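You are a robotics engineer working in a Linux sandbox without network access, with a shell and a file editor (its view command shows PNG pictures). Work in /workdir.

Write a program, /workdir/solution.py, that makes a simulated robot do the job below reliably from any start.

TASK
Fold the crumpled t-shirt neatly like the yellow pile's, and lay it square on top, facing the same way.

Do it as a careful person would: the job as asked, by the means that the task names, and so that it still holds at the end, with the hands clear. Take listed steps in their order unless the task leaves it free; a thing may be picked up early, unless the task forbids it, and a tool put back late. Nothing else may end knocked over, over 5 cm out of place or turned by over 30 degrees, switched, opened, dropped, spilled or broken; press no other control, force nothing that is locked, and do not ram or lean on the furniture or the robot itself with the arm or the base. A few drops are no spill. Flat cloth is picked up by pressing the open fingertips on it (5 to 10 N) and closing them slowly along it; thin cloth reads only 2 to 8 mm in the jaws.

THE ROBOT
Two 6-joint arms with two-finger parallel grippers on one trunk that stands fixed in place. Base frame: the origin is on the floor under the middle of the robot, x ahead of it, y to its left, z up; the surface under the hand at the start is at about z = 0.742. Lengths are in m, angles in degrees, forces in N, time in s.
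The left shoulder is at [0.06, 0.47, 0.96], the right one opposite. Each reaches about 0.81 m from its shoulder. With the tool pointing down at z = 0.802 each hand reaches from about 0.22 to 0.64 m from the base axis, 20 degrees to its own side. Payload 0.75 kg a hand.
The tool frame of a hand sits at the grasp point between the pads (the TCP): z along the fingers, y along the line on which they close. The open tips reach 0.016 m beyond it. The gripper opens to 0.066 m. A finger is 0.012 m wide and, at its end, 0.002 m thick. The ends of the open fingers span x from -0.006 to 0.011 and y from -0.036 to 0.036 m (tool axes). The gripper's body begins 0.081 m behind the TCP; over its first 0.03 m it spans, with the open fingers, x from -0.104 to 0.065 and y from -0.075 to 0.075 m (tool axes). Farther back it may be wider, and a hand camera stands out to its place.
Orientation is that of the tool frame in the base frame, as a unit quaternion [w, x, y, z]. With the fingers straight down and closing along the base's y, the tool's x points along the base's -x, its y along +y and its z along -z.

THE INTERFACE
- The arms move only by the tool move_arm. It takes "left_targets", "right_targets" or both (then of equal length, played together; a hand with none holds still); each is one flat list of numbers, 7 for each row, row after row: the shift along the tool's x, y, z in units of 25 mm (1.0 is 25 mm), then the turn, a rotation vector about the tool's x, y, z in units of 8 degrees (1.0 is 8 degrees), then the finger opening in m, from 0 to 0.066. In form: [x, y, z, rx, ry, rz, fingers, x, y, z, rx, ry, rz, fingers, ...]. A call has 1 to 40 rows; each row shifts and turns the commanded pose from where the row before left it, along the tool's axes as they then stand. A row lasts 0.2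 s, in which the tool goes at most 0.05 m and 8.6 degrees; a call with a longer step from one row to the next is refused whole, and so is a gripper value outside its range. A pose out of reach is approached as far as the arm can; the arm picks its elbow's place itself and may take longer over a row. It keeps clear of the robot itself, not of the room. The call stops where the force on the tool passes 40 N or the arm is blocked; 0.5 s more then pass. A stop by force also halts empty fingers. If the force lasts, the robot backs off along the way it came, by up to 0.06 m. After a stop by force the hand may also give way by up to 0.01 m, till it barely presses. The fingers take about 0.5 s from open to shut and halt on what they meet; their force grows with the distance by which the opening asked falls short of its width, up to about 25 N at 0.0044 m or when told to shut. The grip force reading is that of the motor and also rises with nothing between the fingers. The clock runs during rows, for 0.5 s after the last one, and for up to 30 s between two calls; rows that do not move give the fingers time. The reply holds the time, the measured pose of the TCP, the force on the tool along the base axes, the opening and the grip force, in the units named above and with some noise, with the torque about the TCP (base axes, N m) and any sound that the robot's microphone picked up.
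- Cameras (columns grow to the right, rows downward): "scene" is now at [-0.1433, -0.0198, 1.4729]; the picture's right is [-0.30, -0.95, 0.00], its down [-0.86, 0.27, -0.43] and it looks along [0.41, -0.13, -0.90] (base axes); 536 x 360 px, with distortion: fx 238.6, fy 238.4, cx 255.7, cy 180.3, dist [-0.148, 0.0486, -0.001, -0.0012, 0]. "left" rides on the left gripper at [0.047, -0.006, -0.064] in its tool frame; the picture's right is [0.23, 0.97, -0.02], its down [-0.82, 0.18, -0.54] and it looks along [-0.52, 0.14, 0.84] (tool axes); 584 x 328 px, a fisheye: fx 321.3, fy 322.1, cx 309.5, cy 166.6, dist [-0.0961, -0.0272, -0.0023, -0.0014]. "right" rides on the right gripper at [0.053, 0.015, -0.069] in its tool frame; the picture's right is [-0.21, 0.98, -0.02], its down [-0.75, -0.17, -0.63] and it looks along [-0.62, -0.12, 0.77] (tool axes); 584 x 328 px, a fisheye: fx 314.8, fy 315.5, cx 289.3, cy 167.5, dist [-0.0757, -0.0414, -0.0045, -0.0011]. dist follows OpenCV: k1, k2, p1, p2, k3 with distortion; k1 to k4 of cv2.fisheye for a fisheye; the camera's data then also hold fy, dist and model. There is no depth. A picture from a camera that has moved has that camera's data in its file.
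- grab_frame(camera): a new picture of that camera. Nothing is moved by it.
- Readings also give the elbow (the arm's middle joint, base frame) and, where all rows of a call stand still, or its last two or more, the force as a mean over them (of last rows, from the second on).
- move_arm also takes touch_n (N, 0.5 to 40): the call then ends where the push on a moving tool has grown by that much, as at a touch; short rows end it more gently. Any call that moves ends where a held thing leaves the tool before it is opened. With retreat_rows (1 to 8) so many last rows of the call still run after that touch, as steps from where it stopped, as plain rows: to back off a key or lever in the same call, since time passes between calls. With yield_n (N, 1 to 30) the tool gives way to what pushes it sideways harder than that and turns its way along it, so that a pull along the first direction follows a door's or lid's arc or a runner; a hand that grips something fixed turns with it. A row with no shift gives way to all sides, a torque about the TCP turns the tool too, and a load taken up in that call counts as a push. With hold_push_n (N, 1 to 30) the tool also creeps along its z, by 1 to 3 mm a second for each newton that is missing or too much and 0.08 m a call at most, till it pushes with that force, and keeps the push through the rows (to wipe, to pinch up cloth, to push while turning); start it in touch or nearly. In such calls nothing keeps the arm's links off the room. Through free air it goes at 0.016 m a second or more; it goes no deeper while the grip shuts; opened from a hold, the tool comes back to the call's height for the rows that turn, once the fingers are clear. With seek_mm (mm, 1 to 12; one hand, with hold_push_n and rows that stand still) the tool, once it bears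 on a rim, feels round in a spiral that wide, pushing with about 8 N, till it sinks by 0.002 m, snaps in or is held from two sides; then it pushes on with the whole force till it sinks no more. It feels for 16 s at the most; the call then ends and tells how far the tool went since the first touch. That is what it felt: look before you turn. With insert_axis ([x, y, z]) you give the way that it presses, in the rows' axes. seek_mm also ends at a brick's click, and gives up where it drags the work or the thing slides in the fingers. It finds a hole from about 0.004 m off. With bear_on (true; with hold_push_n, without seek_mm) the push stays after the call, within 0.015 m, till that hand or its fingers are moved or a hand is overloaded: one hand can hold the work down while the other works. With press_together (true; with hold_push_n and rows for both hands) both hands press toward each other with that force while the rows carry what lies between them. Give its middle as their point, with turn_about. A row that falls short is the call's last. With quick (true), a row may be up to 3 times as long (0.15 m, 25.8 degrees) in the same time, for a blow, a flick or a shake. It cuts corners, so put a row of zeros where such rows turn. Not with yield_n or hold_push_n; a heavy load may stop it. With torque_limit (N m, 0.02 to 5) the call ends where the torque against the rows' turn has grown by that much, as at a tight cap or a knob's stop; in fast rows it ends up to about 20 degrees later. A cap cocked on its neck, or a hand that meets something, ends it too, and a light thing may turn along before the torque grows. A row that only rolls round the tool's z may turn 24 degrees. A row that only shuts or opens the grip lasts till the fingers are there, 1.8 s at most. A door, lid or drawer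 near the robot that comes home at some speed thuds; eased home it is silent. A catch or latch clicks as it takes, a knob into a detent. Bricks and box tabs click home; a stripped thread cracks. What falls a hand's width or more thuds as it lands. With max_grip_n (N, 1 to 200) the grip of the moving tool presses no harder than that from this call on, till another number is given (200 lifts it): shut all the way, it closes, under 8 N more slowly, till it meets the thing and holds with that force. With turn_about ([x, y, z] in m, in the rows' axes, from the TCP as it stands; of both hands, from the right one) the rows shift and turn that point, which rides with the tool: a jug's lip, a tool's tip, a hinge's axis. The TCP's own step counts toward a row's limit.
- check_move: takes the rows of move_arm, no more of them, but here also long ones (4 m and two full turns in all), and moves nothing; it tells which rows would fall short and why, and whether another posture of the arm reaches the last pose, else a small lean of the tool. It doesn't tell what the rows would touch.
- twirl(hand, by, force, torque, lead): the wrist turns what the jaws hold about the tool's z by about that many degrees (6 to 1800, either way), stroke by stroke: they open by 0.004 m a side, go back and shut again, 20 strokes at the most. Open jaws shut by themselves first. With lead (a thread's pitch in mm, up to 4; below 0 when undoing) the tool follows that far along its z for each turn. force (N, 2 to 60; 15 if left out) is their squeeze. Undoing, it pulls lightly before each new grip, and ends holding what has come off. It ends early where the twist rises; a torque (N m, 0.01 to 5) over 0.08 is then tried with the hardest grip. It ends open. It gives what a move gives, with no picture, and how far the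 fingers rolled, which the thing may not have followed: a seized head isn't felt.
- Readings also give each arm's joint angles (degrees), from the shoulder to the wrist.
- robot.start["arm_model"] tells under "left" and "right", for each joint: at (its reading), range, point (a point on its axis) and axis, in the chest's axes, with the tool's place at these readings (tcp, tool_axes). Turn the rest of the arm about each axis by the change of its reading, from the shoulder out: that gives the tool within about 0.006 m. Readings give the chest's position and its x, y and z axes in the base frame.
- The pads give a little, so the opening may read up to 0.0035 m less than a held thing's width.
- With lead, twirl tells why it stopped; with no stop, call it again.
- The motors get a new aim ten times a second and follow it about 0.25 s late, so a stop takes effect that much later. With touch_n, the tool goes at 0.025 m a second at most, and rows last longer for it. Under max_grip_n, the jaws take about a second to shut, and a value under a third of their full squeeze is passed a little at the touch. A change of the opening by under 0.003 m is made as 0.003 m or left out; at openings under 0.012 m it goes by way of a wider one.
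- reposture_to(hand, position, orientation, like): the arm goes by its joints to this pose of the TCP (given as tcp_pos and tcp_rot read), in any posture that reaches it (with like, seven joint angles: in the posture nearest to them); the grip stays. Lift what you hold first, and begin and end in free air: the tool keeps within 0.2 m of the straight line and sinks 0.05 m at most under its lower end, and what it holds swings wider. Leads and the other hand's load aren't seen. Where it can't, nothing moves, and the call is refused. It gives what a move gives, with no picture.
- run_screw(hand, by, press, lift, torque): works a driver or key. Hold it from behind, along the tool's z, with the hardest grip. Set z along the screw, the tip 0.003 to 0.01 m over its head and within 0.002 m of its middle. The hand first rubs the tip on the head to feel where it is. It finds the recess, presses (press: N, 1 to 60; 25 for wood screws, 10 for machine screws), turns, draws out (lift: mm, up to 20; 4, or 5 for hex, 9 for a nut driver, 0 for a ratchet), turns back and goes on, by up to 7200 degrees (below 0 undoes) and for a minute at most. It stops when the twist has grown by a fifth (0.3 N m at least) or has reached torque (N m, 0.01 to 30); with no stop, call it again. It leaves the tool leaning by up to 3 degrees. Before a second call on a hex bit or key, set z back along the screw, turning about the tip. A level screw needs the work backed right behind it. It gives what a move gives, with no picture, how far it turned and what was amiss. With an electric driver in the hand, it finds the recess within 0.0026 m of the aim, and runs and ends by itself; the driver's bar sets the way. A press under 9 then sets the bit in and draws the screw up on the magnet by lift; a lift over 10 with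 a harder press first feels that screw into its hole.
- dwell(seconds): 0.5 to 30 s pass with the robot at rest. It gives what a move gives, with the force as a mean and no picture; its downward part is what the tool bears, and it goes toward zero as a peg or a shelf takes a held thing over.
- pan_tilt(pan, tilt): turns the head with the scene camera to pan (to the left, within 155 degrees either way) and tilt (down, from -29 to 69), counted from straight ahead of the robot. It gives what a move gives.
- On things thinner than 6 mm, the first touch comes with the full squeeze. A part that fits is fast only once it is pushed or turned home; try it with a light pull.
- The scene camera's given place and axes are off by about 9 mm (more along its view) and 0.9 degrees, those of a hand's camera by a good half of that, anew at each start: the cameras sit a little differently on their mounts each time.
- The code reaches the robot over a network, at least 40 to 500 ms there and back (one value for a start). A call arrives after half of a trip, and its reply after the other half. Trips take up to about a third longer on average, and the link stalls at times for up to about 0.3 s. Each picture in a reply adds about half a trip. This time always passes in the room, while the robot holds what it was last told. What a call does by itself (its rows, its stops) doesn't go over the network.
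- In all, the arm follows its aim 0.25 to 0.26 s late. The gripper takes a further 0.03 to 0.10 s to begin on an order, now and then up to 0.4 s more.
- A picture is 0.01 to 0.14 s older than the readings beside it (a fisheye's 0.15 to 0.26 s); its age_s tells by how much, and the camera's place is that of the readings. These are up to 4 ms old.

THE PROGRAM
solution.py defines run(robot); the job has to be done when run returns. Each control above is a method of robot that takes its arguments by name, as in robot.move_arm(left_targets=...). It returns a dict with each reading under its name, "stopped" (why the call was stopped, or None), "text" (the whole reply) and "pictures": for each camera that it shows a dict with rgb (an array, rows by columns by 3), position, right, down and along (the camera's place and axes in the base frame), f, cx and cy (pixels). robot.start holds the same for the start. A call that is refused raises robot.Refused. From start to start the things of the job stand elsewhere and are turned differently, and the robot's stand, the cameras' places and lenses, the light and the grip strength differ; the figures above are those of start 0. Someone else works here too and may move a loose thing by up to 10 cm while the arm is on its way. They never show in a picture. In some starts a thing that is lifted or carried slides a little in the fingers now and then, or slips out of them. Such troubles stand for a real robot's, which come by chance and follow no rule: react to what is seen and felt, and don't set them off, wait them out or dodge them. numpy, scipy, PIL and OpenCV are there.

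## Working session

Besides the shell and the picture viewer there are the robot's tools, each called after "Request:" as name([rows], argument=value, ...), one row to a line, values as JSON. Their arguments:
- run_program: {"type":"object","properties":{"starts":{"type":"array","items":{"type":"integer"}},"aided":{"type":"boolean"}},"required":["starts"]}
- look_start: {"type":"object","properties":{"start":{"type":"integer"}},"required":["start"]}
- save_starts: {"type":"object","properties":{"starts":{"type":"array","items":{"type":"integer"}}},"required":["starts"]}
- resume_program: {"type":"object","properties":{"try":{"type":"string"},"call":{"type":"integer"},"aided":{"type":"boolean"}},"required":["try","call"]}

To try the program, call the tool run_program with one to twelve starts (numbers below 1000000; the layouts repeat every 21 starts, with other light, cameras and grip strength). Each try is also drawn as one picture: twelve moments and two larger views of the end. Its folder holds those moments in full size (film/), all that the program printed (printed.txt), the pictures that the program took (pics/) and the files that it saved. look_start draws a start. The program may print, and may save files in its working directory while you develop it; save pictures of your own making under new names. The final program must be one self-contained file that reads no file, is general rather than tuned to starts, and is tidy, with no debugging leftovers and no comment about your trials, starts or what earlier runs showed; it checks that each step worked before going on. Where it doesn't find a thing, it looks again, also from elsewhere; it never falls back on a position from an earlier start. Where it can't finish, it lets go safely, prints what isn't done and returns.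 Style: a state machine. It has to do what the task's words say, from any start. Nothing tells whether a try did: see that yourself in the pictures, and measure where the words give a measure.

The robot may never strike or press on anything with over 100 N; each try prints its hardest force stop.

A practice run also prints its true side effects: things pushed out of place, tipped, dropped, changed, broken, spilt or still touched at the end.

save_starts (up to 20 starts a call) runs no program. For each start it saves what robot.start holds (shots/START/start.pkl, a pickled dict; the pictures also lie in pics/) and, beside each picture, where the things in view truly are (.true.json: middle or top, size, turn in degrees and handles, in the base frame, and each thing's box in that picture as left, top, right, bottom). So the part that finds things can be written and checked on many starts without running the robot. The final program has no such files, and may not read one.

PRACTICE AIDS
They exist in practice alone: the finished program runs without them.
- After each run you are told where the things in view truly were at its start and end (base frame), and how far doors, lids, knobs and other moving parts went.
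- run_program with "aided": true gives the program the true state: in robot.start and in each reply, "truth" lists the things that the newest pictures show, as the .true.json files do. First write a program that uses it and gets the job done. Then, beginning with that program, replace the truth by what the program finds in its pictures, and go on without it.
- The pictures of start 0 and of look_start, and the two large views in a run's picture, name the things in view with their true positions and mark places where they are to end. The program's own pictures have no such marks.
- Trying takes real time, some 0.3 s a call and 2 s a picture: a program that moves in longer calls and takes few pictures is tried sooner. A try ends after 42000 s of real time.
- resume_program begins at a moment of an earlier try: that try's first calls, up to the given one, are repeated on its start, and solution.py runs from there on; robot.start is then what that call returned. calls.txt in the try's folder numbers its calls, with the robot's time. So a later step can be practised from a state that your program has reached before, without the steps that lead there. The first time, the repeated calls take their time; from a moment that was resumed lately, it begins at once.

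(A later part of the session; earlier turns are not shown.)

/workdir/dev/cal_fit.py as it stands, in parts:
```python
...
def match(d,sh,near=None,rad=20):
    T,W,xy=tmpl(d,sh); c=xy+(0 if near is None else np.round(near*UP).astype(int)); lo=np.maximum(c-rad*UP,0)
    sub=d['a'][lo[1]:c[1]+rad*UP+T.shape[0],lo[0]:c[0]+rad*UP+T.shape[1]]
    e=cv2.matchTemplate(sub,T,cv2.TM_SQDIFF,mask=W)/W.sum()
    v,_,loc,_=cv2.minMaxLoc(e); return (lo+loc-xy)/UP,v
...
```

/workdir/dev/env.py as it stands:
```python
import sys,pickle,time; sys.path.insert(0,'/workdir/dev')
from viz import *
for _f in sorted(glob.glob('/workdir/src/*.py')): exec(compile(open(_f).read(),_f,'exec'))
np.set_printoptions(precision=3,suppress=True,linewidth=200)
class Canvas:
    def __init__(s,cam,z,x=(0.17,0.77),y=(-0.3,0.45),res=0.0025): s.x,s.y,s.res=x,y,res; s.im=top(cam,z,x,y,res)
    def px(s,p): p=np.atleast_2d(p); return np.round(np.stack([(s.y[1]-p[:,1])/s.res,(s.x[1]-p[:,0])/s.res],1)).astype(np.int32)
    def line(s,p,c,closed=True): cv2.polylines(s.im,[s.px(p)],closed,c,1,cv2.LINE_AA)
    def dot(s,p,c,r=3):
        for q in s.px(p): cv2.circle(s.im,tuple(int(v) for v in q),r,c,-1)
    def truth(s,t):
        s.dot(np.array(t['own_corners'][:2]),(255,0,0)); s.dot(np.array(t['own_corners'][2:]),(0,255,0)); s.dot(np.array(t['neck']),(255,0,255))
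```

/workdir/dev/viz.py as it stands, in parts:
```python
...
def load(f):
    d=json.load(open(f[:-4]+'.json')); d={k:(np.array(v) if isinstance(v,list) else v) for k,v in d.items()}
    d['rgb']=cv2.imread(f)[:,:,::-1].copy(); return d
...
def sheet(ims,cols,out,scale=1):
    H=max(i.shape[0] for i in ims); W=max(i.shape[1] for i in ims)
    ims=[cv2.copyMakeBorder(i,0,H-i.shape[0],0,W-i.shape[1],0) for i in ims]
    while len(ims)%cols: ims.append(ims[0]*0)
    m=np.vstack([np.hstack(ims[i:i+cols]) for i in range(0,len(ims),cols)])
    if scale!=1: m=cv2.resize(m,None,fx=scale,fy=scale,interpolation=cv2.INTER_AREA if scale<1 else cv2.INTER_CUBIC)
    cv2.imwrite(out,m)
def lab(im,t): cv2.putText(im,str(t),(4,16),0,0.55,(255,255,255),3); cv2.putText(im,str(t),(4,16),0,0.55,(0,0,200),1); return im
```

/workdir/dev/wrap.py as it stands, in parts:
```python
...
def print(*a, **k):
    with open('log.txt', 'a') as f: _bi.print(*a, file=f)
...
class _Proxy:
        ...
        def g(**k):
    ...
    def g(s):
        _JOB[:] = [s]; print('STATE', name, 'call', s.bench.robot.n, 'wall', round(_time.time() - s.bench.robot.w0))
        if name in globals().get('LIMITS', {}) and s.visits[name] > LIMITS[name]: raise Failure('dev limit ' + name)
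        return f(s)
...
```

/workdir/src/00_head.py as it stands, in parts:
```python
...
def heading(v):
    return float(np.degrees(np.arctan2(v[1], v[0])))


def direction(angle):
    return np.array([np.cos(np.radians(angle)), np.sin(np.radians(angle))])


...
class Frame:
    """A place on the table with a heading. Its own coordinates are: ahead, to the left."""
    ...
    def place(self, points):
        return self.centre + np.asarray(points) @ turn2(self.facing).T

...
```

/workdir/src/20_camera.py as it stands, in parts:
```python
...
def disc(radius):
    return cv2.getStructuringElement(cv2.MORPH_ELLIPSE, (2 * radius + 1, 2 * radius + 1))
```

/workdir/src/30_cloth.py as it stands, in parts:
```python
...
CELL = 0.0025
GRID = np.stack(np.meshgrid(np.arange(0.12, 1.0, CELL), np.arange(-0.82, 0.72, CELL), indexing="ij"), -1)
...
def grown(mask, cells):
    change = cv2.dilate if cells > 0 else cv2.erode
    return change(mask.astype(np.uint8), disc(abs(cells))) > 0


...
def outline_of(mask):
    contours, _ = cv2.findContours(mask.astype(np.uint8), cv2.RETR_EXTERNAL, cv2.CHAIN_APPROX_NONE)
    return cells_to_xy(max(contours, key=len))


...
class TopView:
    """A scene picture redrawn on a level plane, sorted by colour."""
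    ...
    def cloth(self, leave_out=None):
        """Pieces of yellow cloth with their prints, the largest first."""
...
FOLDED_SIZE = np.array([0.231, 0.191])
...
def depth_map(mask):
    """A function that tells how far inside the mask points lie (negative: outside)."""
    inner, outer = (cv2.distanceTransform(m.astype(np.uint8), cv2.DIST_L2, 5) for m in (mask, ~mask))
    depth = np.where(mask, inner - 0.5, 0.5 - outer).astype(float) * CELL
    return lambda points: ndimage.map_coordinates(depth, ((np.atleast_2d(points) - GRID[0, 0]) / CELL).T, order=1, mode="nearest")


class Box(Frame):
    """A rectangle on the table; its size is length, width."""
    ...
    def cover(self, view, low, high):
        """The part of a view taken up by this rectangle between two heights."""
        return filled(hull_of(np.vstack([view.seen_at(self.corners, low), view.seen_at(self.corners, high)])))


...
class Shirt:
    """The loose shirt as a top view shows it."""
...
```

View /workdir/m1.png

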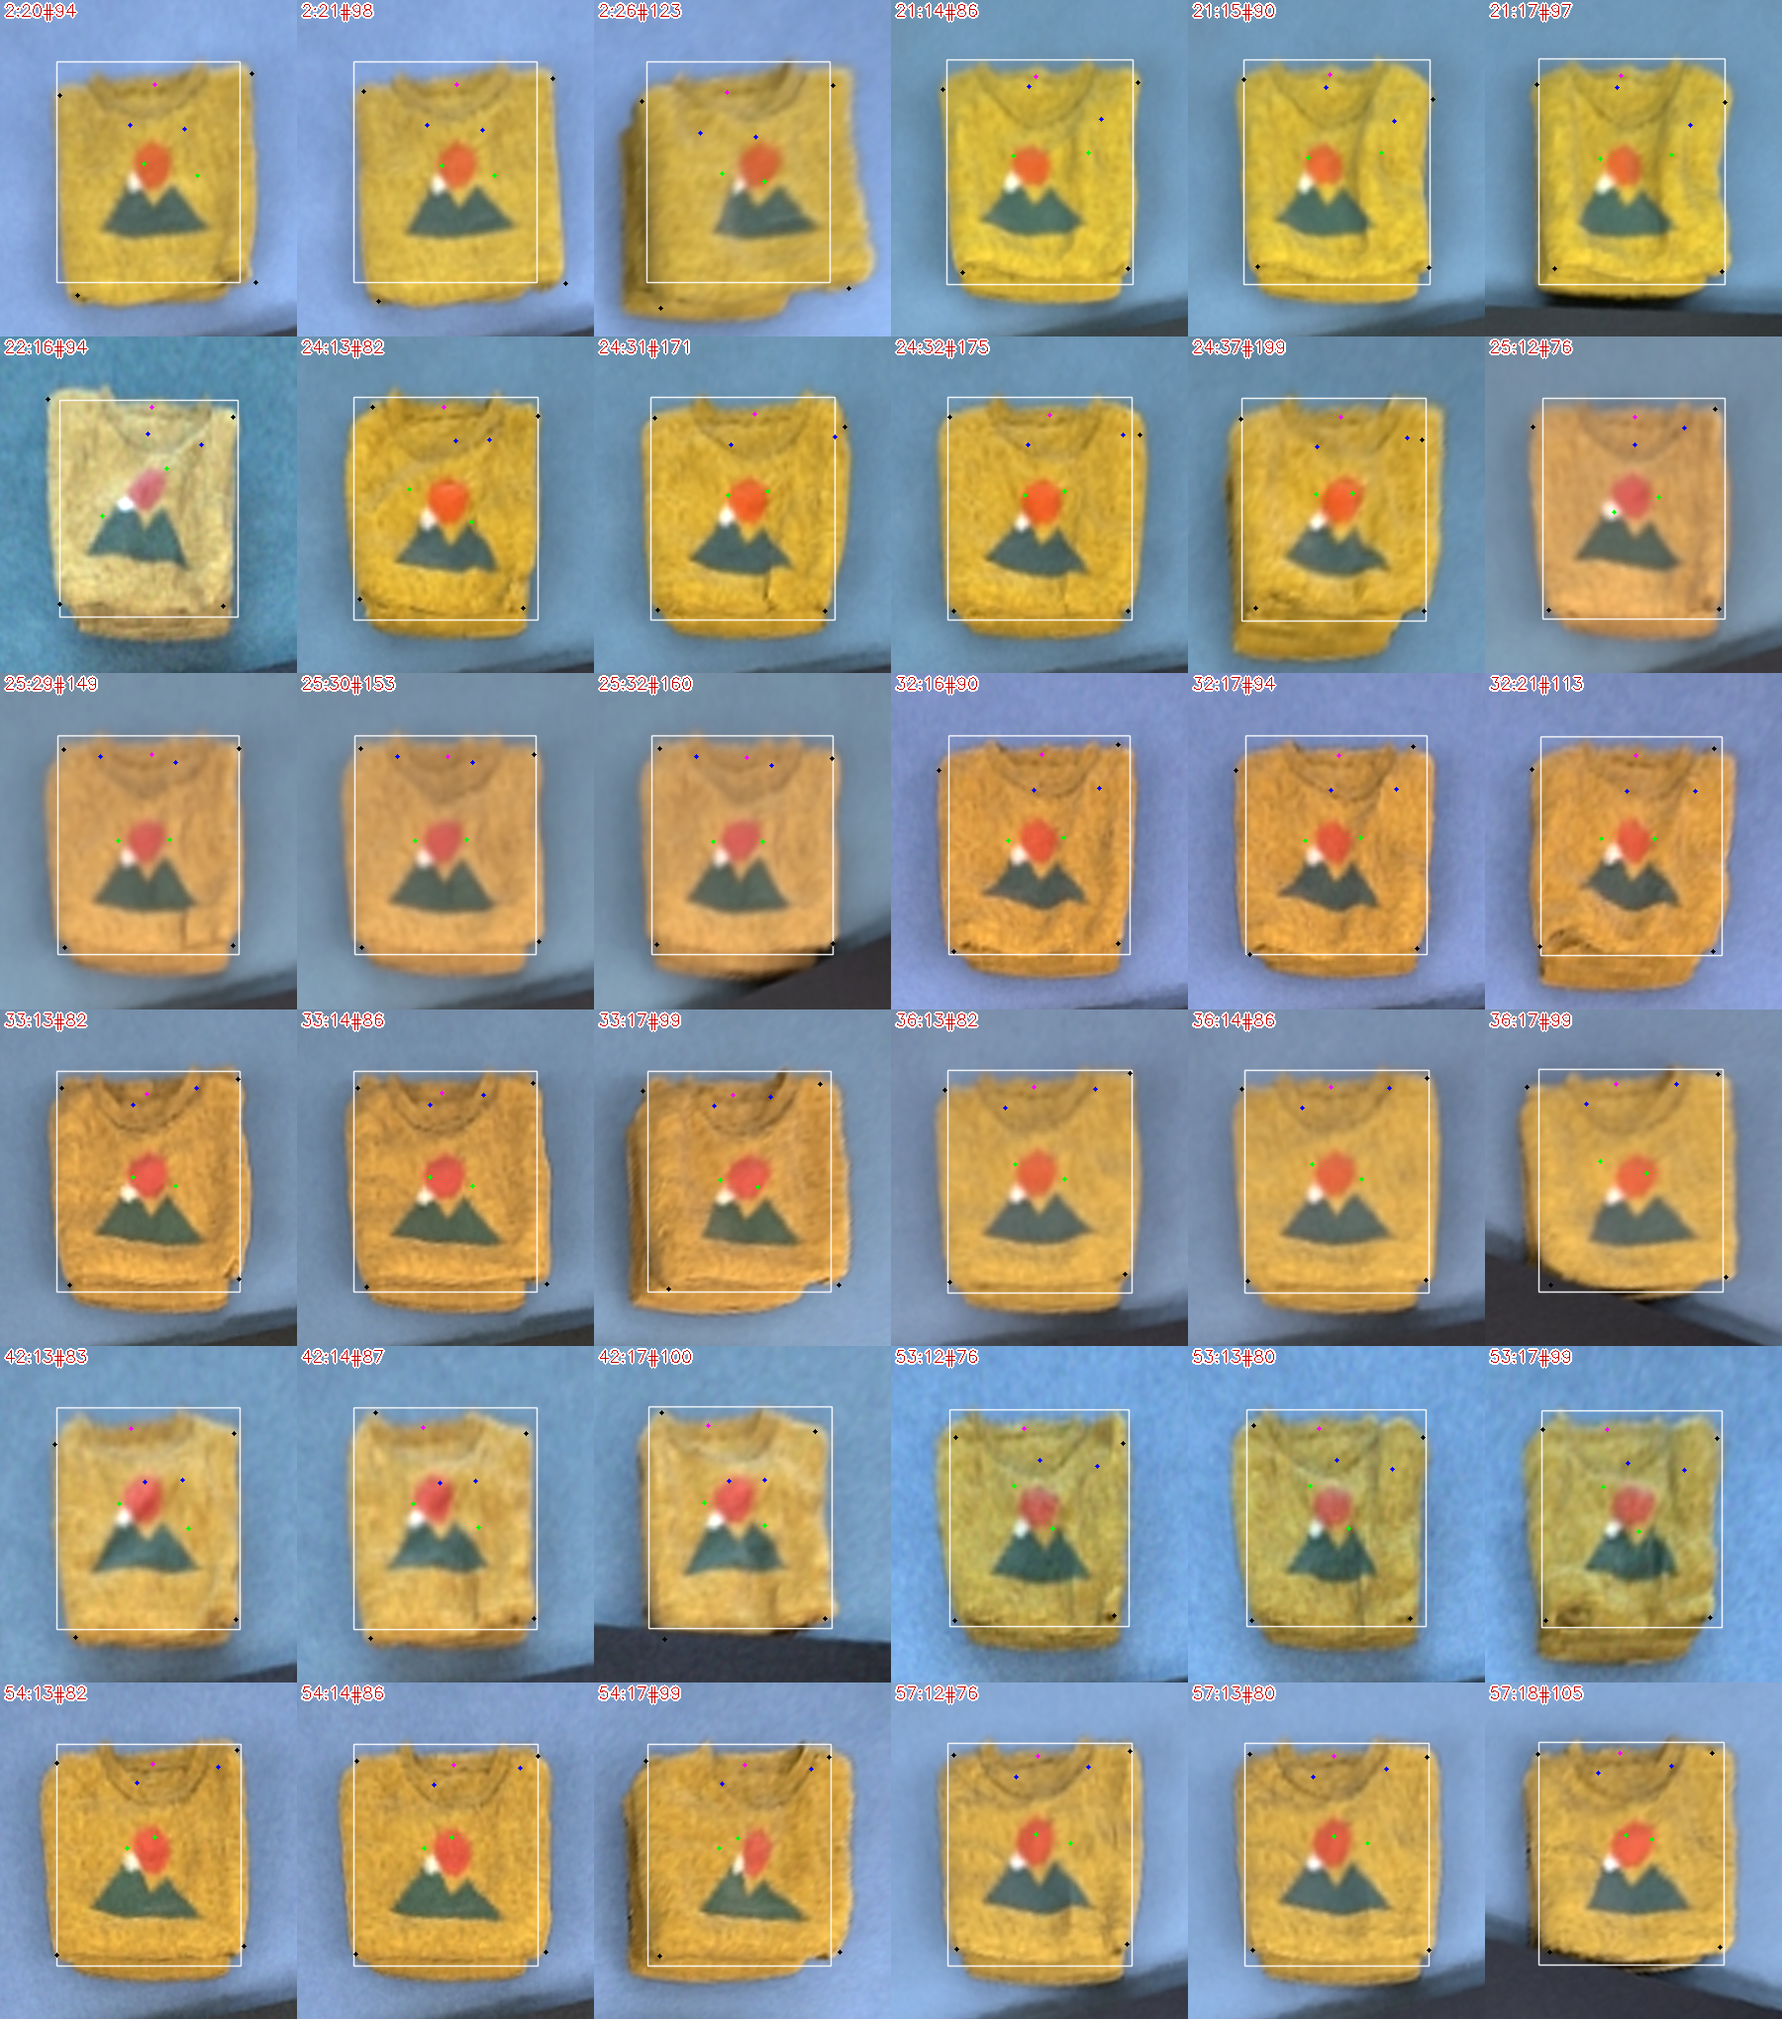

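```bash
cd /workdir
cat dev/seq.py; echo; grep -B12 -A3 "passed its limit" runs/039_start24/log.txt | cut -c1-220 | head -n 40; grep -H "^PUSH" runs/039_start{24,2,57,53,32}/log.txt | cut -c15-190
```

```text
# seq.py RUN starts... : top views of every look
import sys; sys.path.insert(0,'/workdir/dev')
from env import *
run=sys.argv[1]; rows=[]
res=float(os.environ.get('RES',0.004))
for s in sys.argv[2:]:
    ev=pickle.load(open(f'runs/{run}_start{s}/ev.pkl','rb')); ims=[]; cv=None
    for i,e in enumerate(ev):
        if e['kind']=='pic' and 'look' in e['who']:
            cv=Canvas(e['cam'],e['zt']+0.005,x=(0.17,0.80),y=(float(os.environ.get('Y0',-0.3)),0.5),res=res); lab(cv.im,f'{s}:{i}#{e["n"]}'); ims.append(cv.im)
            for t in (e['truth'] or []):
                if 'own_corners' in t and t.get('lies_open') is not None and os.environ.get('T'): cv.truth(t)
        if e['kind']=='pinch' and cv is not None:
            for h,g in e['grips'].items():
                if g: cv.dot(g[0],(0,0,255) if h=='left' else (0,0,0),2)
    rows.append(ims)
n=max(len(r) for r in rows)
cols=int(os.environ.get('COLS',n))
n=-(-n//cols)*cols
sheet([im for r in rows for im in r+[r[0]*0]*(n-len(r))],cols,'m1.png')

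       r goal [  0.376  -0.35    0.751 105.095 -12.   ] err [-3. -3. -3.] F [1.2, 1.8, -0.6] M [-0.03, -0.05, 0.03] w 0.0655 0.1 J [28, 25, 0, 122, -20, 40, -60]
  #185 t=357.8 w=3412 rows=5  
       r goal [  0.369  -0.326   0.887 105.095 -12.   ] err [ -4.  -8. -10.] F [0.3, -0.2, -1.0] M [-0.02, -0.0, 0.04] w 0.0655 0.0 J [32, 7, 0, 116, -14, 64, -66]
  #186 t=359.6 w=3413 rows=6 {'quick': True} 
       r goal [ 0.27 -0.6   1.06  0.    0.  ] err [-1.  1. -4.] F [0.1, 0.3, -0.9] M [0.04, 0.01, 0.01] w 0.0655 0.1 J [-32, -20, 0, 108, 0, 93, -32]
  picture 34 call #187 push_pile/look
PUSH -90 0.33 len 0.16 aim [ 0.416 -0.441] 17 miss [ 0.003 -0.001] -0.3 skew 3.6 [(array([ 0.   , -0.002]), -1), (array([ 0.01 , -0.002]), 0)]
STATE return_pile call 187 wall 3414
  #188 t=361.4 w=3415 rows=3 {'quick': True} 
       r goal [ 0.275 -0.47   0.897 13.014  0.   ] err [-3. -3.  6.] F [0.4, 0.2, 1.1] M [0.03, 0.02, -0.04] w 0.0655 0.1 J [-1, -21, 0, 139, 0, 62, -14]
  #189 t=362.8 w=3416 rows=4  
       r goal [ 0.275 -0.47   0.747 13.014  0.   ] err [ 1. -3.  7.] F [-0.4, -0.6, 0.1] M [-0.01, -0.01, -0.02] w 0.0655 0.0 J [-1, 8, 0, 149, -1, 22, -13]
  #190 t=364.6 w=3439 rows=7  ['stopped in row 6 (right hand): the force on the tool passed its limit at 40 N (the readings are from after the stop); the commanded pose is now the measured one']
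       r goal [ 0.423 -0.413  0.751 -1.348  0.   ] err [-83. -31.   3.] F [0.6, 0.6, 0.4] M [0.01, 0.0, 0.01] w 0.0655 0.0 J [5, 16, 0, 134, -1, 32, -1]
PUSH 0 0.37 len 0.12 aim [ 0.542 -0.421] 2 miss [0. 0.] 0.0 skew 3.6 [(array([-0.123, -0.017]), 14), (array([-0.113, -0.015]), 15)]
return_pile: a move fell short (stopped in row 6 (right hand): the force on the tool passed its limit at 40 N (the readings are from after the stop); the commanded pose is now the measured one)
STATE recover call 190 wall 3439
STATE assess call 190 wall 3439
  #191 t=366.5 w=3452 rows=6 {'quick': True} 
24/log.txt:PUSH 180 0.23 len 0.17 aim [ 0.375 -0.421] 3 miss [-0.01  -0.027] 7.5 skew 5.3 [(array([-0.002, -0.006]), 0), (array([0.012, 0.005]), -3)]
24/log.txt:PUSH 90 0.29 len 0.14 aim [ 0.357 -0.304] 1 miss [ 0.002 -0.   ] 1.0 skew 6.0 [(array([-0.001, -0.005]), 0), (array([ 0.012, -0.004]), -1)]
24/log.txt:PUSH 90 0.3 len 0.18 aim [ 0.378 -0.127] -11 miss [ 0.004 -0.008] 0.2 skew 6.1 []
24/log.txt:PUSH -90 0.28 len 0.15 aim [ 0.371 -0.283] 5 miss [0.002 0.001] -1.6 skew 5.0 []
24/log.txt:PUSH -90 0.37 len 0.19 aim [ 0.417 -0.461] 24 miss [0.005 0.008] 0.2 skew 5.1 [(array([-0.003, -0.006]), -1), (array([ 0.006, -0.012]), -1)]
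24/log.txt:PUSH 0 0.49 len 0.13 aim [ 0.542 -0.421] 2 miss [-0.004 -0.007] 1.9 skew 6.4 [(array([ 0.001, -0.006]), 0), (array([ 0.001, -0.004]), 2)]
24/log.txt:PUSH 180 0.2 len 0.13 aim [ 0.411 -0.449] 18 miss [-0.007  0.007] -6.6 skew 1.8 [(array([-0.002, -0.006]), 0), (array([ 0.009, -0.01 ]), 3)]
24/log.txt:PUSH 90 0.4 len 0.14 aim [ 0.376 -0.304] 1 miss [-0.001  0.004] 0.5 skew 2.1 [(array([-0.001, -0.003]), 0)]
24/log.txt:PUSH 90 0.34 len 0.17 aim [ 0.378 -0.127] -11 miss [ 0.003 -0.005] 1.5 skew 3.2 []
24/log.txt:PUSH -90 0.48 len 0.14 aim [ 0.382 -0.273] 3 miss [ 0.001 -0.01 ] 0.9 skew 3.8 []
24/log.txt:PUSH -90 0.33 len 0.16 aim [ 0.416 -0.441] 17 miss [ 0.003 -0.001] -0.3 skew 3.6 [(array([ 0.   , -0.002]), -1), (array([ 0.01 , -0.002]), 0)]
24/log.txt:PUSH 0 0.37 len 0.12 aim [ 0.542 -0.421] 2 miss [0. 0.] 0.0 skew 3.6 [(array([-0.123, -0.017]), 14), (array([-0.113, -0.015]), 15)]
24/log.txt:PUSH 0 0.3 len 0.08 aim [ 0.542 -0.421] 2 miss [-0.003 -0.006] -0.9 skew 3.0 [(array([ 0.001, -0.002]), -1)]
2/log.txt:PUSH 90 0.25 len 0.2 aim [ 0.411 -0.305] 24 miss [0.003 0.007] -5.0 skew -3.5 [(array([-0.005, -0.005]), -1), (array([ 0.003, -0.005]), -3)]
2/log.txt:PUSH 90 0.64 len 0.17 aim [ 0.378 -0.127] -11 miss [ 0.011 -0.004] -2.8 skew -5.4 []
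2/log.txt:PUSH -90 0.36 len 0.11 aim [ 0.373 -0.246] 6 miss [-0.002 -0.005] -2.2 skew -7.0 []
2/log.txt:PUSH -90 0.97 len 0.12 aim [ 0.403 -0.366] 5 miss [-0.009 -0.009] -1.8 skew -8.2 [(array([-0.004, -0.001]), 1), (array([0.007, 0.004]), 1)]
2/log.txt:PUSH -90 0.54 len 0.13 aim [ 0.416 -0.505] 3 miss [ 0.    -0.008] -0.6 skew -8.7 [(array([-0.008,  0.004]), 1), (array([0.005, 0.008]), 1)]
2/log.txt:PUSH 0 0.33 len 0.03 aim [ 0.447 -0.511] 5 miss [0.003 0.   ] 0.4 skew -8.4 [(array([-0.009,  0.006]), 0), (array([-0.014,  0.009]), 0)]
57/log.txt:PUSH -90 0.42 len 0.06 aim [ 0.349 -0.346] 11 miss [-0.     0.001] 2.9 skew 2.0 [(array([ 0.001, -0.004]), 0), (array([0.013, 0.004]), -3)]
57/log.txt:PUSH 90 0.67 len 0.22 aim [ 0.37  -0.127] -15 miss [-0.005 -0.006] -1.0 skew 1.3 []
57/log.txt:PUSH -90 0.89 len 0.16 aim [ 0.336 -0.286] 15 miss [ 0.006 -0.006] 0.8 skew 1.9 [(array([0.002, 0.003]), -1)]
57/log.txt:PUSH -180 0.16 len 0.02 aim [ 0.328 -0.294] 15 miss [-0.013  0.002] 0.2 skew 2.0 [(array([0.002, 0.003]), 0), (array([0.012, 0.005]), 0)]
57/log.txt:PUSH -90 0.64 len 0.06 aim [ 0.335 -0.355] 10 miss [-0.005 -0.007] -0.8 skew 1.5 [(array([0.003, 0.003]), -1), (array([0.014, 0.01 ]), -1)]
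57/log.txt:PUSH 90 0.25 len 0.08 aim [ 0.32  -0.286] 15 miss [-0.005  0.   ] -0.6 skew 1.0 [(array([0.003, 0.002]), 1)]
53/log.txt:PUSH 180 0.34 len 0.09 aim [ 0.375 -0.339] 6 miss [-0.005 -0.007] 2.7 skew 1.9 [(array([ 0.002, -0.005]), -1), (array([ 0.011, -0.   ]), -4)]
53/log.txt:PUSH 90 0.3 len 0.22 aim [ 0.378 -0.127] -11 miss [ 0.002 -0.001] 0.3 skew 2.1 []
53/log.txt:PUSH -90 0.48 len 0.1 aim [ 0.376 -0.233] 6 miss [ 0.006 -0.004] -0.9 skew 1.5 []
53/log.txt:PUSH -90 0.51 len 0.1 aim [ 0.403 -0.339] 7 miss [ 0.003 -0.003] 0.4 skew 1.8 [(array([0.002, 0.002]), 1), (array([0.011, 0.007]), 0)]
53/log.txt:PUSH 0 0.51 len 0.06 aim [ 0.466 -0.339] -5 miss [0.001 0.002] 1.5 skew 2.9 [(array([0.003, 0.   ]), 1)]
32/log.txt:PUSH 180 0.34 len 0.09 aim [ 0.375 -0.339] 6 miss [-0.004 -0.006] 2.4 skew 1.7 [(array([-0.001, -0.006]), 0), (array([ 0.009, -0.001]), -2)]
32/log.txt:PUSH 90 0.27 len 0.22 aim [ 0.378 -0.127] -11 miss [ 0.004 -0.002] 0.7 skew 2.2 []
32/log.txt:PUSH -90 0.54 len 0.1 aim [ 0.381 -0.234] 3 miss [0.002 0.004] 0.6 skew 2.6 []
32/log.txt:PUSH -90 0.47 len 0.13 aim [ 0.415 -0.358] 20 miss [0.007 0.006] 1.0 skew 3.3 [(array([ 0.   , -0.006]), -1), (array([ 0.009, -0.004]), -1)]
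32/log.txt:PUSH 0 0.73 len 0.06 aim [ 0.475 -0.333] -1 miss [ 0.002 -0.008] 1.5 skew 4.3 [(array([ 0.001, -0.005]), -1)]
```

```bash
cd /workdir && for s in 2 32; do echo == $s; grep -A2 "hold_push_n" runs/039_start$s/log.txt | grep -v "^--" | cut -c1-200; done
```

```text
== 2
  #24 t=34.2 w=149 rows=6 {'hold_push_n': 6} 
       l goal [  0.373  -0.062   0.741 -18.465  16.   ] err [ 8.  0. -3.] F [-2.2, 4.9, 7.7] M [-0.06, 0.06, 0.03] w 0.0029 32.8 J [62, 62, 0, 48, -14, 59, 49]
       r goal [ 0.475 -0.211  0.737 81.535  0.   ] err [8. 5. 4.] F [-0.2, -0.9, 8.3] M [-0.02, 0.03, 0.01] w 0.003 33.4 J [32, 44, 0, 82, 0, 52, -49]
  #38 t=61.2 w=611 rows=6 {'hold_push_n': 6} 
       l goal [  0.646   0.237   0.75  -46.443  18.   ] err [  3.  -6. -12.] F [-5.9, 1.1, 7.0] M [-0.03, 0.0, -0.0] w 0.002 32.7 J [18, 64, 0, 43, 11, 57, -33]
       r goal [ 0.575 -0.014  0.753 33.557 34.   ] err [-0. -0. -5.] F [-4.5, -2.7, 7.6] M [-0.02, 0.0, 0.03] w 0.0032 32.5 J [43, 62, 0, 51, -10, 34, 17]
  #47 t=82.6 w=877 rows=6 {'hold_push_n': 6} 
       l goal [   0.474    0.232    0.746 -106.204    0.   ] err [-4. -1. -5.] F [-2.7, 1.9, 8.2] M [0.02, 0.04, -0.02] w 0.0 26.0 J [29, 42, 0, 87, 0, 51, -77]
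       r goal [ 0.396 -0.031  0.747 73.796  0.   ] err [ 4. -1. -7.] F [0.1, 0.0, 6.7] M [0.01, -0.04, -0.01] w 0.002 33.5 J [53, 55, 0, 60, 0, 65, -21]
  #54 t=93.8 w=961 rows=6 {'hold_push_n': 6} 
       l goal [   0.47     0.23     0.745 -107.549    0.   ] err [ 3.  2. -6.] F [-1.9, 1.4, 7.3] M [0.04, 0.03, 0.02] w 0.0 26.1 J [30, 39, 0, 93, -2, 42, -76]
       r goal [ 0.39  -0.035  0.746 72.451  0.   ] err [-1.  1. -5.] F [-1.3, -1.5, 8.2] M [-0.04, 0.01, 0.01] w 0.0029 33.2 J [53, 54, 0, 62, 0, 64, -19]
  #61 t=109.7 w=1168 rows=6 {'hold_push_n': 6} 
       l goal [   0.469    0.235    0.749 -107.103    0.   ] err [ 0. -6. -6.] F [1.1, -0.5, 6.0] M [-0.1, -0.02, -0.03] w 0.0042 8.7 J [29, 45, 0, 80, 1, 60, -79]
       r goal [ 0.391 -0.031  0.75  72.897  0.   ] err [ -1.  -3. -10.] F [-1.8, -2.5, 6.7] M [0.0, -0.02, 0.03] w 0.0031 33.3 J [53, 54, 0, 61, 0, 65, -20]
  #83 t=154.1 w=1580 rows=6 {'hold_push_n': 6} 
       l goal [  0.324   0.181   0.742 -68.802   0.   ] err [0. 1. 1.] F [-0.8, 0.6, 6.6] M [-0.03, 0.02, 0.0] w 0.0068 15.4 J [46, 30, 0, 110, 0, 40, -23]
       r goal [  0.389   0.045   0.746 -68.802 -26.   ] err [-1.  5. -5.] F [0.8, -1.1, 7.5] M [0.01, -0.03, 0.03] w 0.0039 33.5 J [50, 59, 0, 57, 29, 54, 103]
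== 32
  #24 t=35.1 w=250 rows=6 {'hold_push_n': 6} 
       l goal [  0.356  -0.045   0.751 -13.781   8.   ] err [ 5. -4.  1.] F [-0.6, 0.6, 6.6] M [0.08, 0.05, 0.03] w 0.0024 32.9 J [62, 60, 0, 49, -7, 66, 51]
       r goal [ 0.443 -0.201  0.747 76.219  0.   ] err [ 6. -1.  4.] F [1.8, 0.8, 6.9] M [0.12, -0.03, -0.0] w 0.0044 4.6 J [34, 39, 0, 90, 0, 50, -42]
  #38 t=60.1 w=679 rows=6 {'hold_push_n': 6} 
       l goal [  0.635   0.219   0.757 -51.802  14.   ] err [-1.  7. -4.] F [-4.2, 3.2, 7.8] M [0.02, 0.06, -0.05] w 0.0 26.0 J [20, 61, 0, 45, 8, 62, -34]
       r goal [ 0.543 -0.017  0.755 28.198 24.   ] err [-6.  6. -4.] F [-4.3, -3.0, 8.3] M [0.01, 0.04, 0.02] w 0.0037 32.5 J [45, 62, 0, 46, -9, 49, 21]
  #45 t=76.0 w=867 rows=6 {'hold_push_n': 6} 
       l goal [  0.637   0.223   0.759 -51.801  16.   ] err [ 0. -5. -5.] F [-1.3, 0.8, 6.6] M [0.02, 0.12, 0.01] w 0.0007 0.5 J [22, 58, 0, 54, 4, 51, -32]
       r goal [ 0.534 -0.014  0.755 23.199 24.   ] err [ 7. -2. -4.] F [-1.7, -2.0, 8.3] M [0.04, 0.06, -0.01] w 0.0031 33.4 J [46, 63, 0, 46, -12, 50, 28]
  #52 t=87.7 w=974 rows=6 {'hold_push_n': 6} 
       l goal [  0.64    0.221   0.758 -52.356  18.   ] err [ 2.  5. -2.] F [0.0, 1.6, 5.9] M [0.04, 0.06, -0.02] w 0.002 32.4 J [18, 62, 0, 44, 17, 61, -40]
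       r goal [ 0.542 -0.017  0.759 27.644 24.   ] err [ 2. -0. -7.] F [-4.0, -3.6, 7.0] M [-0.03, 0.04, -0.02] w 0.0031 33.2 J [45, 62, 0, 47, -9, 48, 22]
  #61 t=111.4 w=1369 rows=6 {'hold_push_n': 6} 
       l goal [   0.491    0.206    0.753 -108.741    0.   ] err [ 1. -4. -2.] F [-0.4, -0.2, 6.7] M [-0.06, 0.0, 0.03] w 0.0027 33.7 J [32, 45, 0, 78, 0, 56, -77]
       r goal [ 0.404 -0.058  0.756 71.259  0.   ] err [ 1.  1. -5.] F [0.1, -0.1, 6.8] M [-0.0, -0.04, 0.01] w 0.0034 12.1 J [50, 51, 0, 67, 0, 62, -22]
  #83 t=152.8 w=1795 rows=6 {'hold_push_n': 6} 
       l goal [  0.296   0.179   0.753 -69.368   0.   ] err [ 1.  4. -1.] F [1.4, -1.4, 6.6] M [0.01, -0.08, 0.02] w 0.0048 33.0 J [50, 26, 0, 116, 0, 38, -19]
       r goal [  0.358   0.048   0.756 -69.368 -26.   ] err [1. 4. 2.] F [-0.7, -0.7, 7.5] M [-0.02, 0.07, -0.02] w 0.0071 11.7 J [52, 53, 0, 65, 29, 52, 104]
```

```bash
cd /workdir && cat > dev/t18.py <<'E'
import re,glob,sys,numpy as np
for run in sys.argv[1:]:
  for d in sorted(glob.glob(f'runs/{run}_start*'),key=lambda d:int(d.split('start')[1])):
    calls=[]
    for l in open(d+'/log.txt'):
        if l.startswith('  #'): calls.append(dict(push='hold_push' in l))
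        m=re.match(r' +([lr]) goal.*F (\[.*?\]) M (\[.*?\]) w (\S+) ',l)
        if m: calls[-1][m[1]]=(eval(m[2]),eval(m[3]),float(m[4]))
    for h in 'lr':
        out=[]
        for i,c in enumerate(calls):
            if c['push'] and h in c and c[h][2]<0.02:
                F,M,w=calls[i-1][h]; F0,M0,_=calls[i-2][h]; f=F[2]-F0[2]
                out.append(f'{c[h][2]*1e3:3.1f}'+(f'({f:2.0f}N {(M[0]-M0[0])/f/(w/2):+.1f})' if f>2.5 else ' '*10))
        print(run,d.split('start')[1].rjust(2),h,*out[:9])
E
python3 dev/t18.py 037 039; COLS=8 RES=0.0036 python3 dev/seq.py 039 22
```

```text
037  0 l 3.2           2.8( 4N -1.0) 2.8           7.2( 6N +0.5)
037  0 r 3.0( 6N +0.9) 4.4( 4N +1.3) 2.4( 3N +0.6) 6.0          
037  1 l 3.1           2.8( 5N -0.6) 2.2           6.2( 8N -0.9)
037  1 r 2.8           4.0( 3N -0.9) 2.8           7.4          
037  2 l 3.0           2.2( 6N +1.1) 0.0           0.0           3.4           6.9( 6N +1.1)
037  2 r 3.1           2.9( 9N +1.5) 2.0           3.6           6.5( 3N -0.4) 4.2( 3N -0.6)
037  3 l 2.4( 3N +0.9) 2.9( 3N +1.0) 2.4           7.0( 7N +0.6)
037  3 r 3.3( 5N -1.1) 3.0( 4N -0.8) 1.9( 6N -1.0) 4.5( 9N -0.3)
037  4 l 3.8           2.7           3.0           7.5( 7N +0.4)
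037  4 r 3.2           3.0           3.4           6.1( 6N +0.0)
037  5 l 2.8( 6N -0.5) 3.3( 3N +2.7) 3.6( 6N +1.0) 8.2(12N +0.9)
037  5 r 3.2( 4N +0.1) 3.1( 7N -0.8) 6.5           7.1( 8N +0.6)
037  7 l 3.2( 3N -1.0) 2.1           5.9           4.6( 6N -0.4)
037  7 r 2.1           3.2( 3N -0.2) 4.2           4.6( 3N +0.1)
037  8 l 6.1           5.5           2.9           8.2( 4N -0.1)
037  8 r 3.2           4.6( 5N +1.1) 2.5           6.5( 8N -0.8)
037 11 l 3.9           2.0( 4N +0.5) 2.2           5.9          
037 11 r 6.4           3.1( 3N -1.3) 2.2( 3N -1.6) 4.5( 5N +0.2)
037 12 l 3.5           2.1           4.2           7.0( 3N +0.7)
037 12 r 3.8( 3N -0.9) 3.2( 3N -0.7) 7.0           7.3( 4N +0.9)
037 13 l 3.0( 6N +0.8) 5.9( 5N +0.5) 5.2           5.6          
037 13 r 4.1           3.3           1.9           6.3( 6N -0.1)
037 15 l 3.5( 6N +1.2) 3.2( 8N -0.9) 3.2           8.0(10N +1.0)
037 15 r 3.0( 5N +0.4) 3.5           3.2           7.4( 3N -0.4)
039  2 l 2.9           2.0           0.0( 4N +2.0) 0.0           4.2           6.8( 6N +0.9)
039  2 r 3.0           3.2( 8N +1.4) 2.0           2.9           3.1           3.9          
039 21 l 3.5           6.3           7.7           3.5           7.3( 5N -0.5)
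039 21 r 3.0( 6N +1.2) 3.0( 8N +0.6) 3.0( 4N -0.2) 5.0           7.7( 6N -0.4)
039 22 l 3.8( 3N -0.4) 1.9( 4N -0.8) 7.7           7.0           2.6           7.0( 5N -0.4) 7.0( 3N -1.5) 2.6( 3N -1.0) 1.9( 7N -0.3)
039 22 r 5.8( 4N +0.8) 3.2( 3N -1.1) 6.1           4.2( 3N +1.7) 5.8           7.0( 3N +0.8) 2.6           3.5( 5N -1.5) 3.5          
039 24 l 2.7( 6N +0.9) 6.9( 4N +0.1) 6.3           3.6( 7N +0.9) 2.3           2.3           3.6           6.1( 6N +0.3)
039 24 r 3.2           3.8           2.3           8.4(10N +0.6) 1.9( 4N -1.0) 2.7( 8N -0.8) 3.8           2.1( 3N -1.3) 6.9( 9N +0.9)
039 25 l 3.7( 3N +0.4) 2.0           3.1           4.4( 6N +0.5) 2.0(11N -1.3) 3.1( 3N +0.2) 2.4( 4N +1.7) 5.8( 8N +0.5)
039 25 r 3.7           2.7           3.4           6.1( 4N -0.2) 1.7           2.0           3.4( 3N -1.1) 2.0           6.1( 4N -0.5)
039 32 l 2.4( 5N +0.2) 0.0( 6N +0.8) 0.7           2.0( 8N -1.3) 2.7           4.8( 6N +1.1)
039 32 r 4.4           3.7( 4N -0.9) 3.1( 4N -0.5) 3.1           3.4           7.1( 6N +1.2)
039 33 l 3.1           2.0           3.2           6.8( 4N -0.1)
039 33 r 3.4           4.1( 4N -0.7) 6.8           8.1( 6N +0.8)
039 36 l 3.0           3.4           3.0           7.2( 3N -0.5)
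039 36 r 3.0           3.0( 5N +0.3) 2.3           6.5          
039 42 l 4.2           3.8           5.9           7.1( 3N -0.9)
039 42 r 2.3           3.4( 5N +0.8) 5.9( 3N +1.1) 5.5( 5N -0.5)
039 53 l 4.2           2.0( 3N +2.2) 4.6           5.1( 3N -0.1)
039 53 r 3.3( 4N -1.4) 3.3           2.0( 4N -0.3) 7.3( 5N +0.2)
039 54 l 3.8           2.3           2.9           6.7          
039 54 r 5.8( 4N -1.2) 6.1( 3N -0.9) 2.6           6.4( 5N +1.1)
039 57 l 3.0( 5N -0.5) 2.2( 4N -1.9) 6.2           7.4( 6N -0.8)
039 57 r 3.0           4.2( 4N -1.0) 2.2           7.4          
```

View /workdir/m1.png

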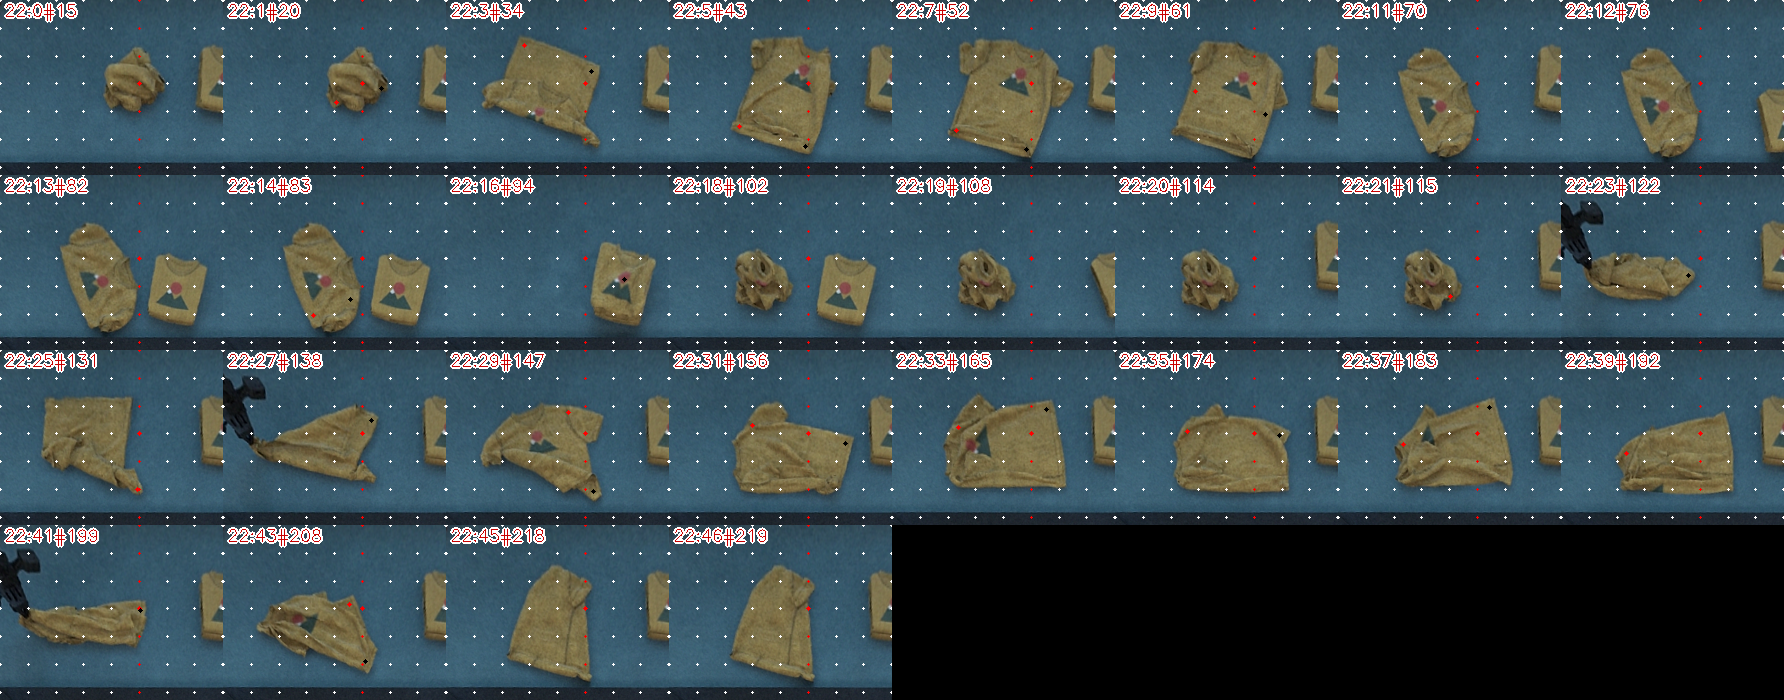

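```bash
cd /workdir && cat > dev/t19.py <<'E'
import sys; sys.path.insert(0,'/workdir/dev')
from env import *
out=[]; seen=set()
for d in sorted(glob.glob('runs/0*_start*')):
    if not os.path.exists(d+'/ev.pkl'): continue
    try: ev=pickle.load(open(d+'/ev.pkl','rb'))
    except Exception: continue
    for i,e in enumerate(ev):
        if e['kind']!='pic' or not e.get('pile') or not e.get('truth'): continue
        t=[t for t in e['truth'] if 'own_corners' in t]
        if not t or t[0]['lies_open']<0.33 or t[0]['top_z']>e['zt']+0.06 or (e.get('memo') or {}).get('halved') or any(g[5]==0 for g in e.get('goal',{}).values()): continue
        run=int(d[5:8])
        if 8<=run<=29 or run in (33,34): continue
        key=tuple(np.round(np.array(t[0]['own_corners'])[:,:2].ravel()/0.006))
        if key in seen: continue
        seen.add(key)
        p=e['pile']; P=Box(p[0],p[1],FOLDED_SIZE); v=TopView(e['cam'],e['zt']+0.006); pcs=v.cloth(leave_out=grown(P.cover(v,e['zt'],e['zt']+0.04),2))
        if pcs: out.append(dict(name=f'{run}_{d.split("start")[1]}:{i}',mask=np.packbits(pcs[0]),cam=e['cam'],zt=e['zt'],t=t[0],grips=ev[i+1]['grips'] if i+1<len(ev) and ev[i+1]['kind']=='pinch' else None))
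print(len(out)); pickle.dump(out,open('/tmp/loose.pkl','wb'))
E
python3 dev/t19.py
cat > dev/t20.py <<'E'
import sys; sys.path.insert(0,'/workdir/dev')
from env import *
def tips(self):
    share = cv2.filter2D(self.mask.astype(np.float32), -1, disc(12) / disc(12).sum())
    bluntness = share[tuple(np.round((self.outline - GRID[0, 0]) / CELL).astype(int).T)]
    tips = []
    for point in self.outline[np.argsort(bluntness)]:
        if len(tips) < 7 and all(np.linalg.norm(point - tip) > 0.07 for tip in tips):
            tips.append(point)
    return tips
def hem(self):
    found=[]
    for left,right in itertools.permutations(tips(self),2):
        width=np.linalg.norm(left-right); f=Frame((left+right)/2,heading(left-right)-90)
        if self.depth(f.place([0.06,0]))[0]<0.03: continue
        edge=np.abs(self.depth(np.linspace(left,right,15))).mean()
        sides=[np.abs(self.depth(np.linspace(c,c+0.1*direction(f.facing),8))).mean() for c in (left,right)]
        found.append((edge+sum(sides)/2+0.2*abs(width-0.3),edge,sides,width,left,right))
    return min(found,key=lambda f:f[0],default=None)
ims=[]; rows=[]
for c in pickle.load(open('/tmp/loose.pkl','rb')):
    sh=Shirt.__new__(Shirt); sh.mask=np.unpackbits(c['mask'])[:GRID.shape[0]*GRID.shape[1]].reshape(GRID.shape[:2])>0; sh.outline=outline_of(sh.mask); sh.depth=depth_map(sh.mask)
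    h=hem(sh)
    if h is None: continue
    T=np.array(c['t']['own_corners'])[:2,:2]; err=min(np.linalg.norm(T-h[4:],axis=1).max(),np.linalg.norm(T[::-1]-h[4:],axis=1).max())
    C=Canvas(c['cam'],c['zt']+0.005,x=(0.17,0.8),y=(-0.25,0.48),res=0.0045); C.line(np.array(h[4:]),(0,255,0) if err<0.05 else (0,0,255)); C.dot(T,(255,0,0),2); lab(C.im,f"{c['name']} {h[0]*1e3:.0f}")
    rows.append((h[0],err,c['name'],h,C.im))
rows.sort(key=lambda r:r[0])
print(' '.join(f"{r[0]*1e3:.0f}{'' if r[1]<0.05 else 'X'}" for r in rows))
sheet([r[4] for r in rows if r[1]>=0.05 or r[0]>0.014][:77],11,'m1.png')
E
python3 dev/t20.py
```

```text
243
5 6 6 7 7 7 8 8 8 8 8 8 8 9 9 9 9 9 9 9 9 9 10 10 10 10 10 10 10 10 10 10 10 10 10 10 10 10 10 10 10 11 11 11 11 11 11 11 11 11 11 11 11 11 11 11 11 11 11 11 11 12 12 12 12 12 12 12 12 12 12X 12 12 12 12 12 12 12 12 12 12 12 12 12 12 12 12 12 12 12 13 13 13 13X 13 13 13 13 13 13 13 13 13 13X 13 13 13 13 13 13 14 14 14 14 14 14 14 14 14 14 14 14 14 14 14 14 14 14 14 14 15 15 15 15 15 15 15 15 15 15 15X 15 15 15 16 16 16 16X 16 16 17 17 17 17 17 17 18X 18 18 18 18X 18 19 19 19 19 20 20 20X 20X 20X 20 20 21X 21 21 21 22X 22 22X 23X 23 24X 24 24X 25 25 26 26 27X 27X 27X 27X 28X 28X 28X 29X 29X 29X 30X 30X 30X 30X 30X 30X 31X 31X 31X 31X 31X 31X 32X 32X 32X 33X 34X 34X 34X 34X 35X 35X 35X 36 36X 36X 36X 37X 37X 37X 37X 38X 39X 40X 40X 41X 41X 42X 43X 44X 45X 45X 45X 46X
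```

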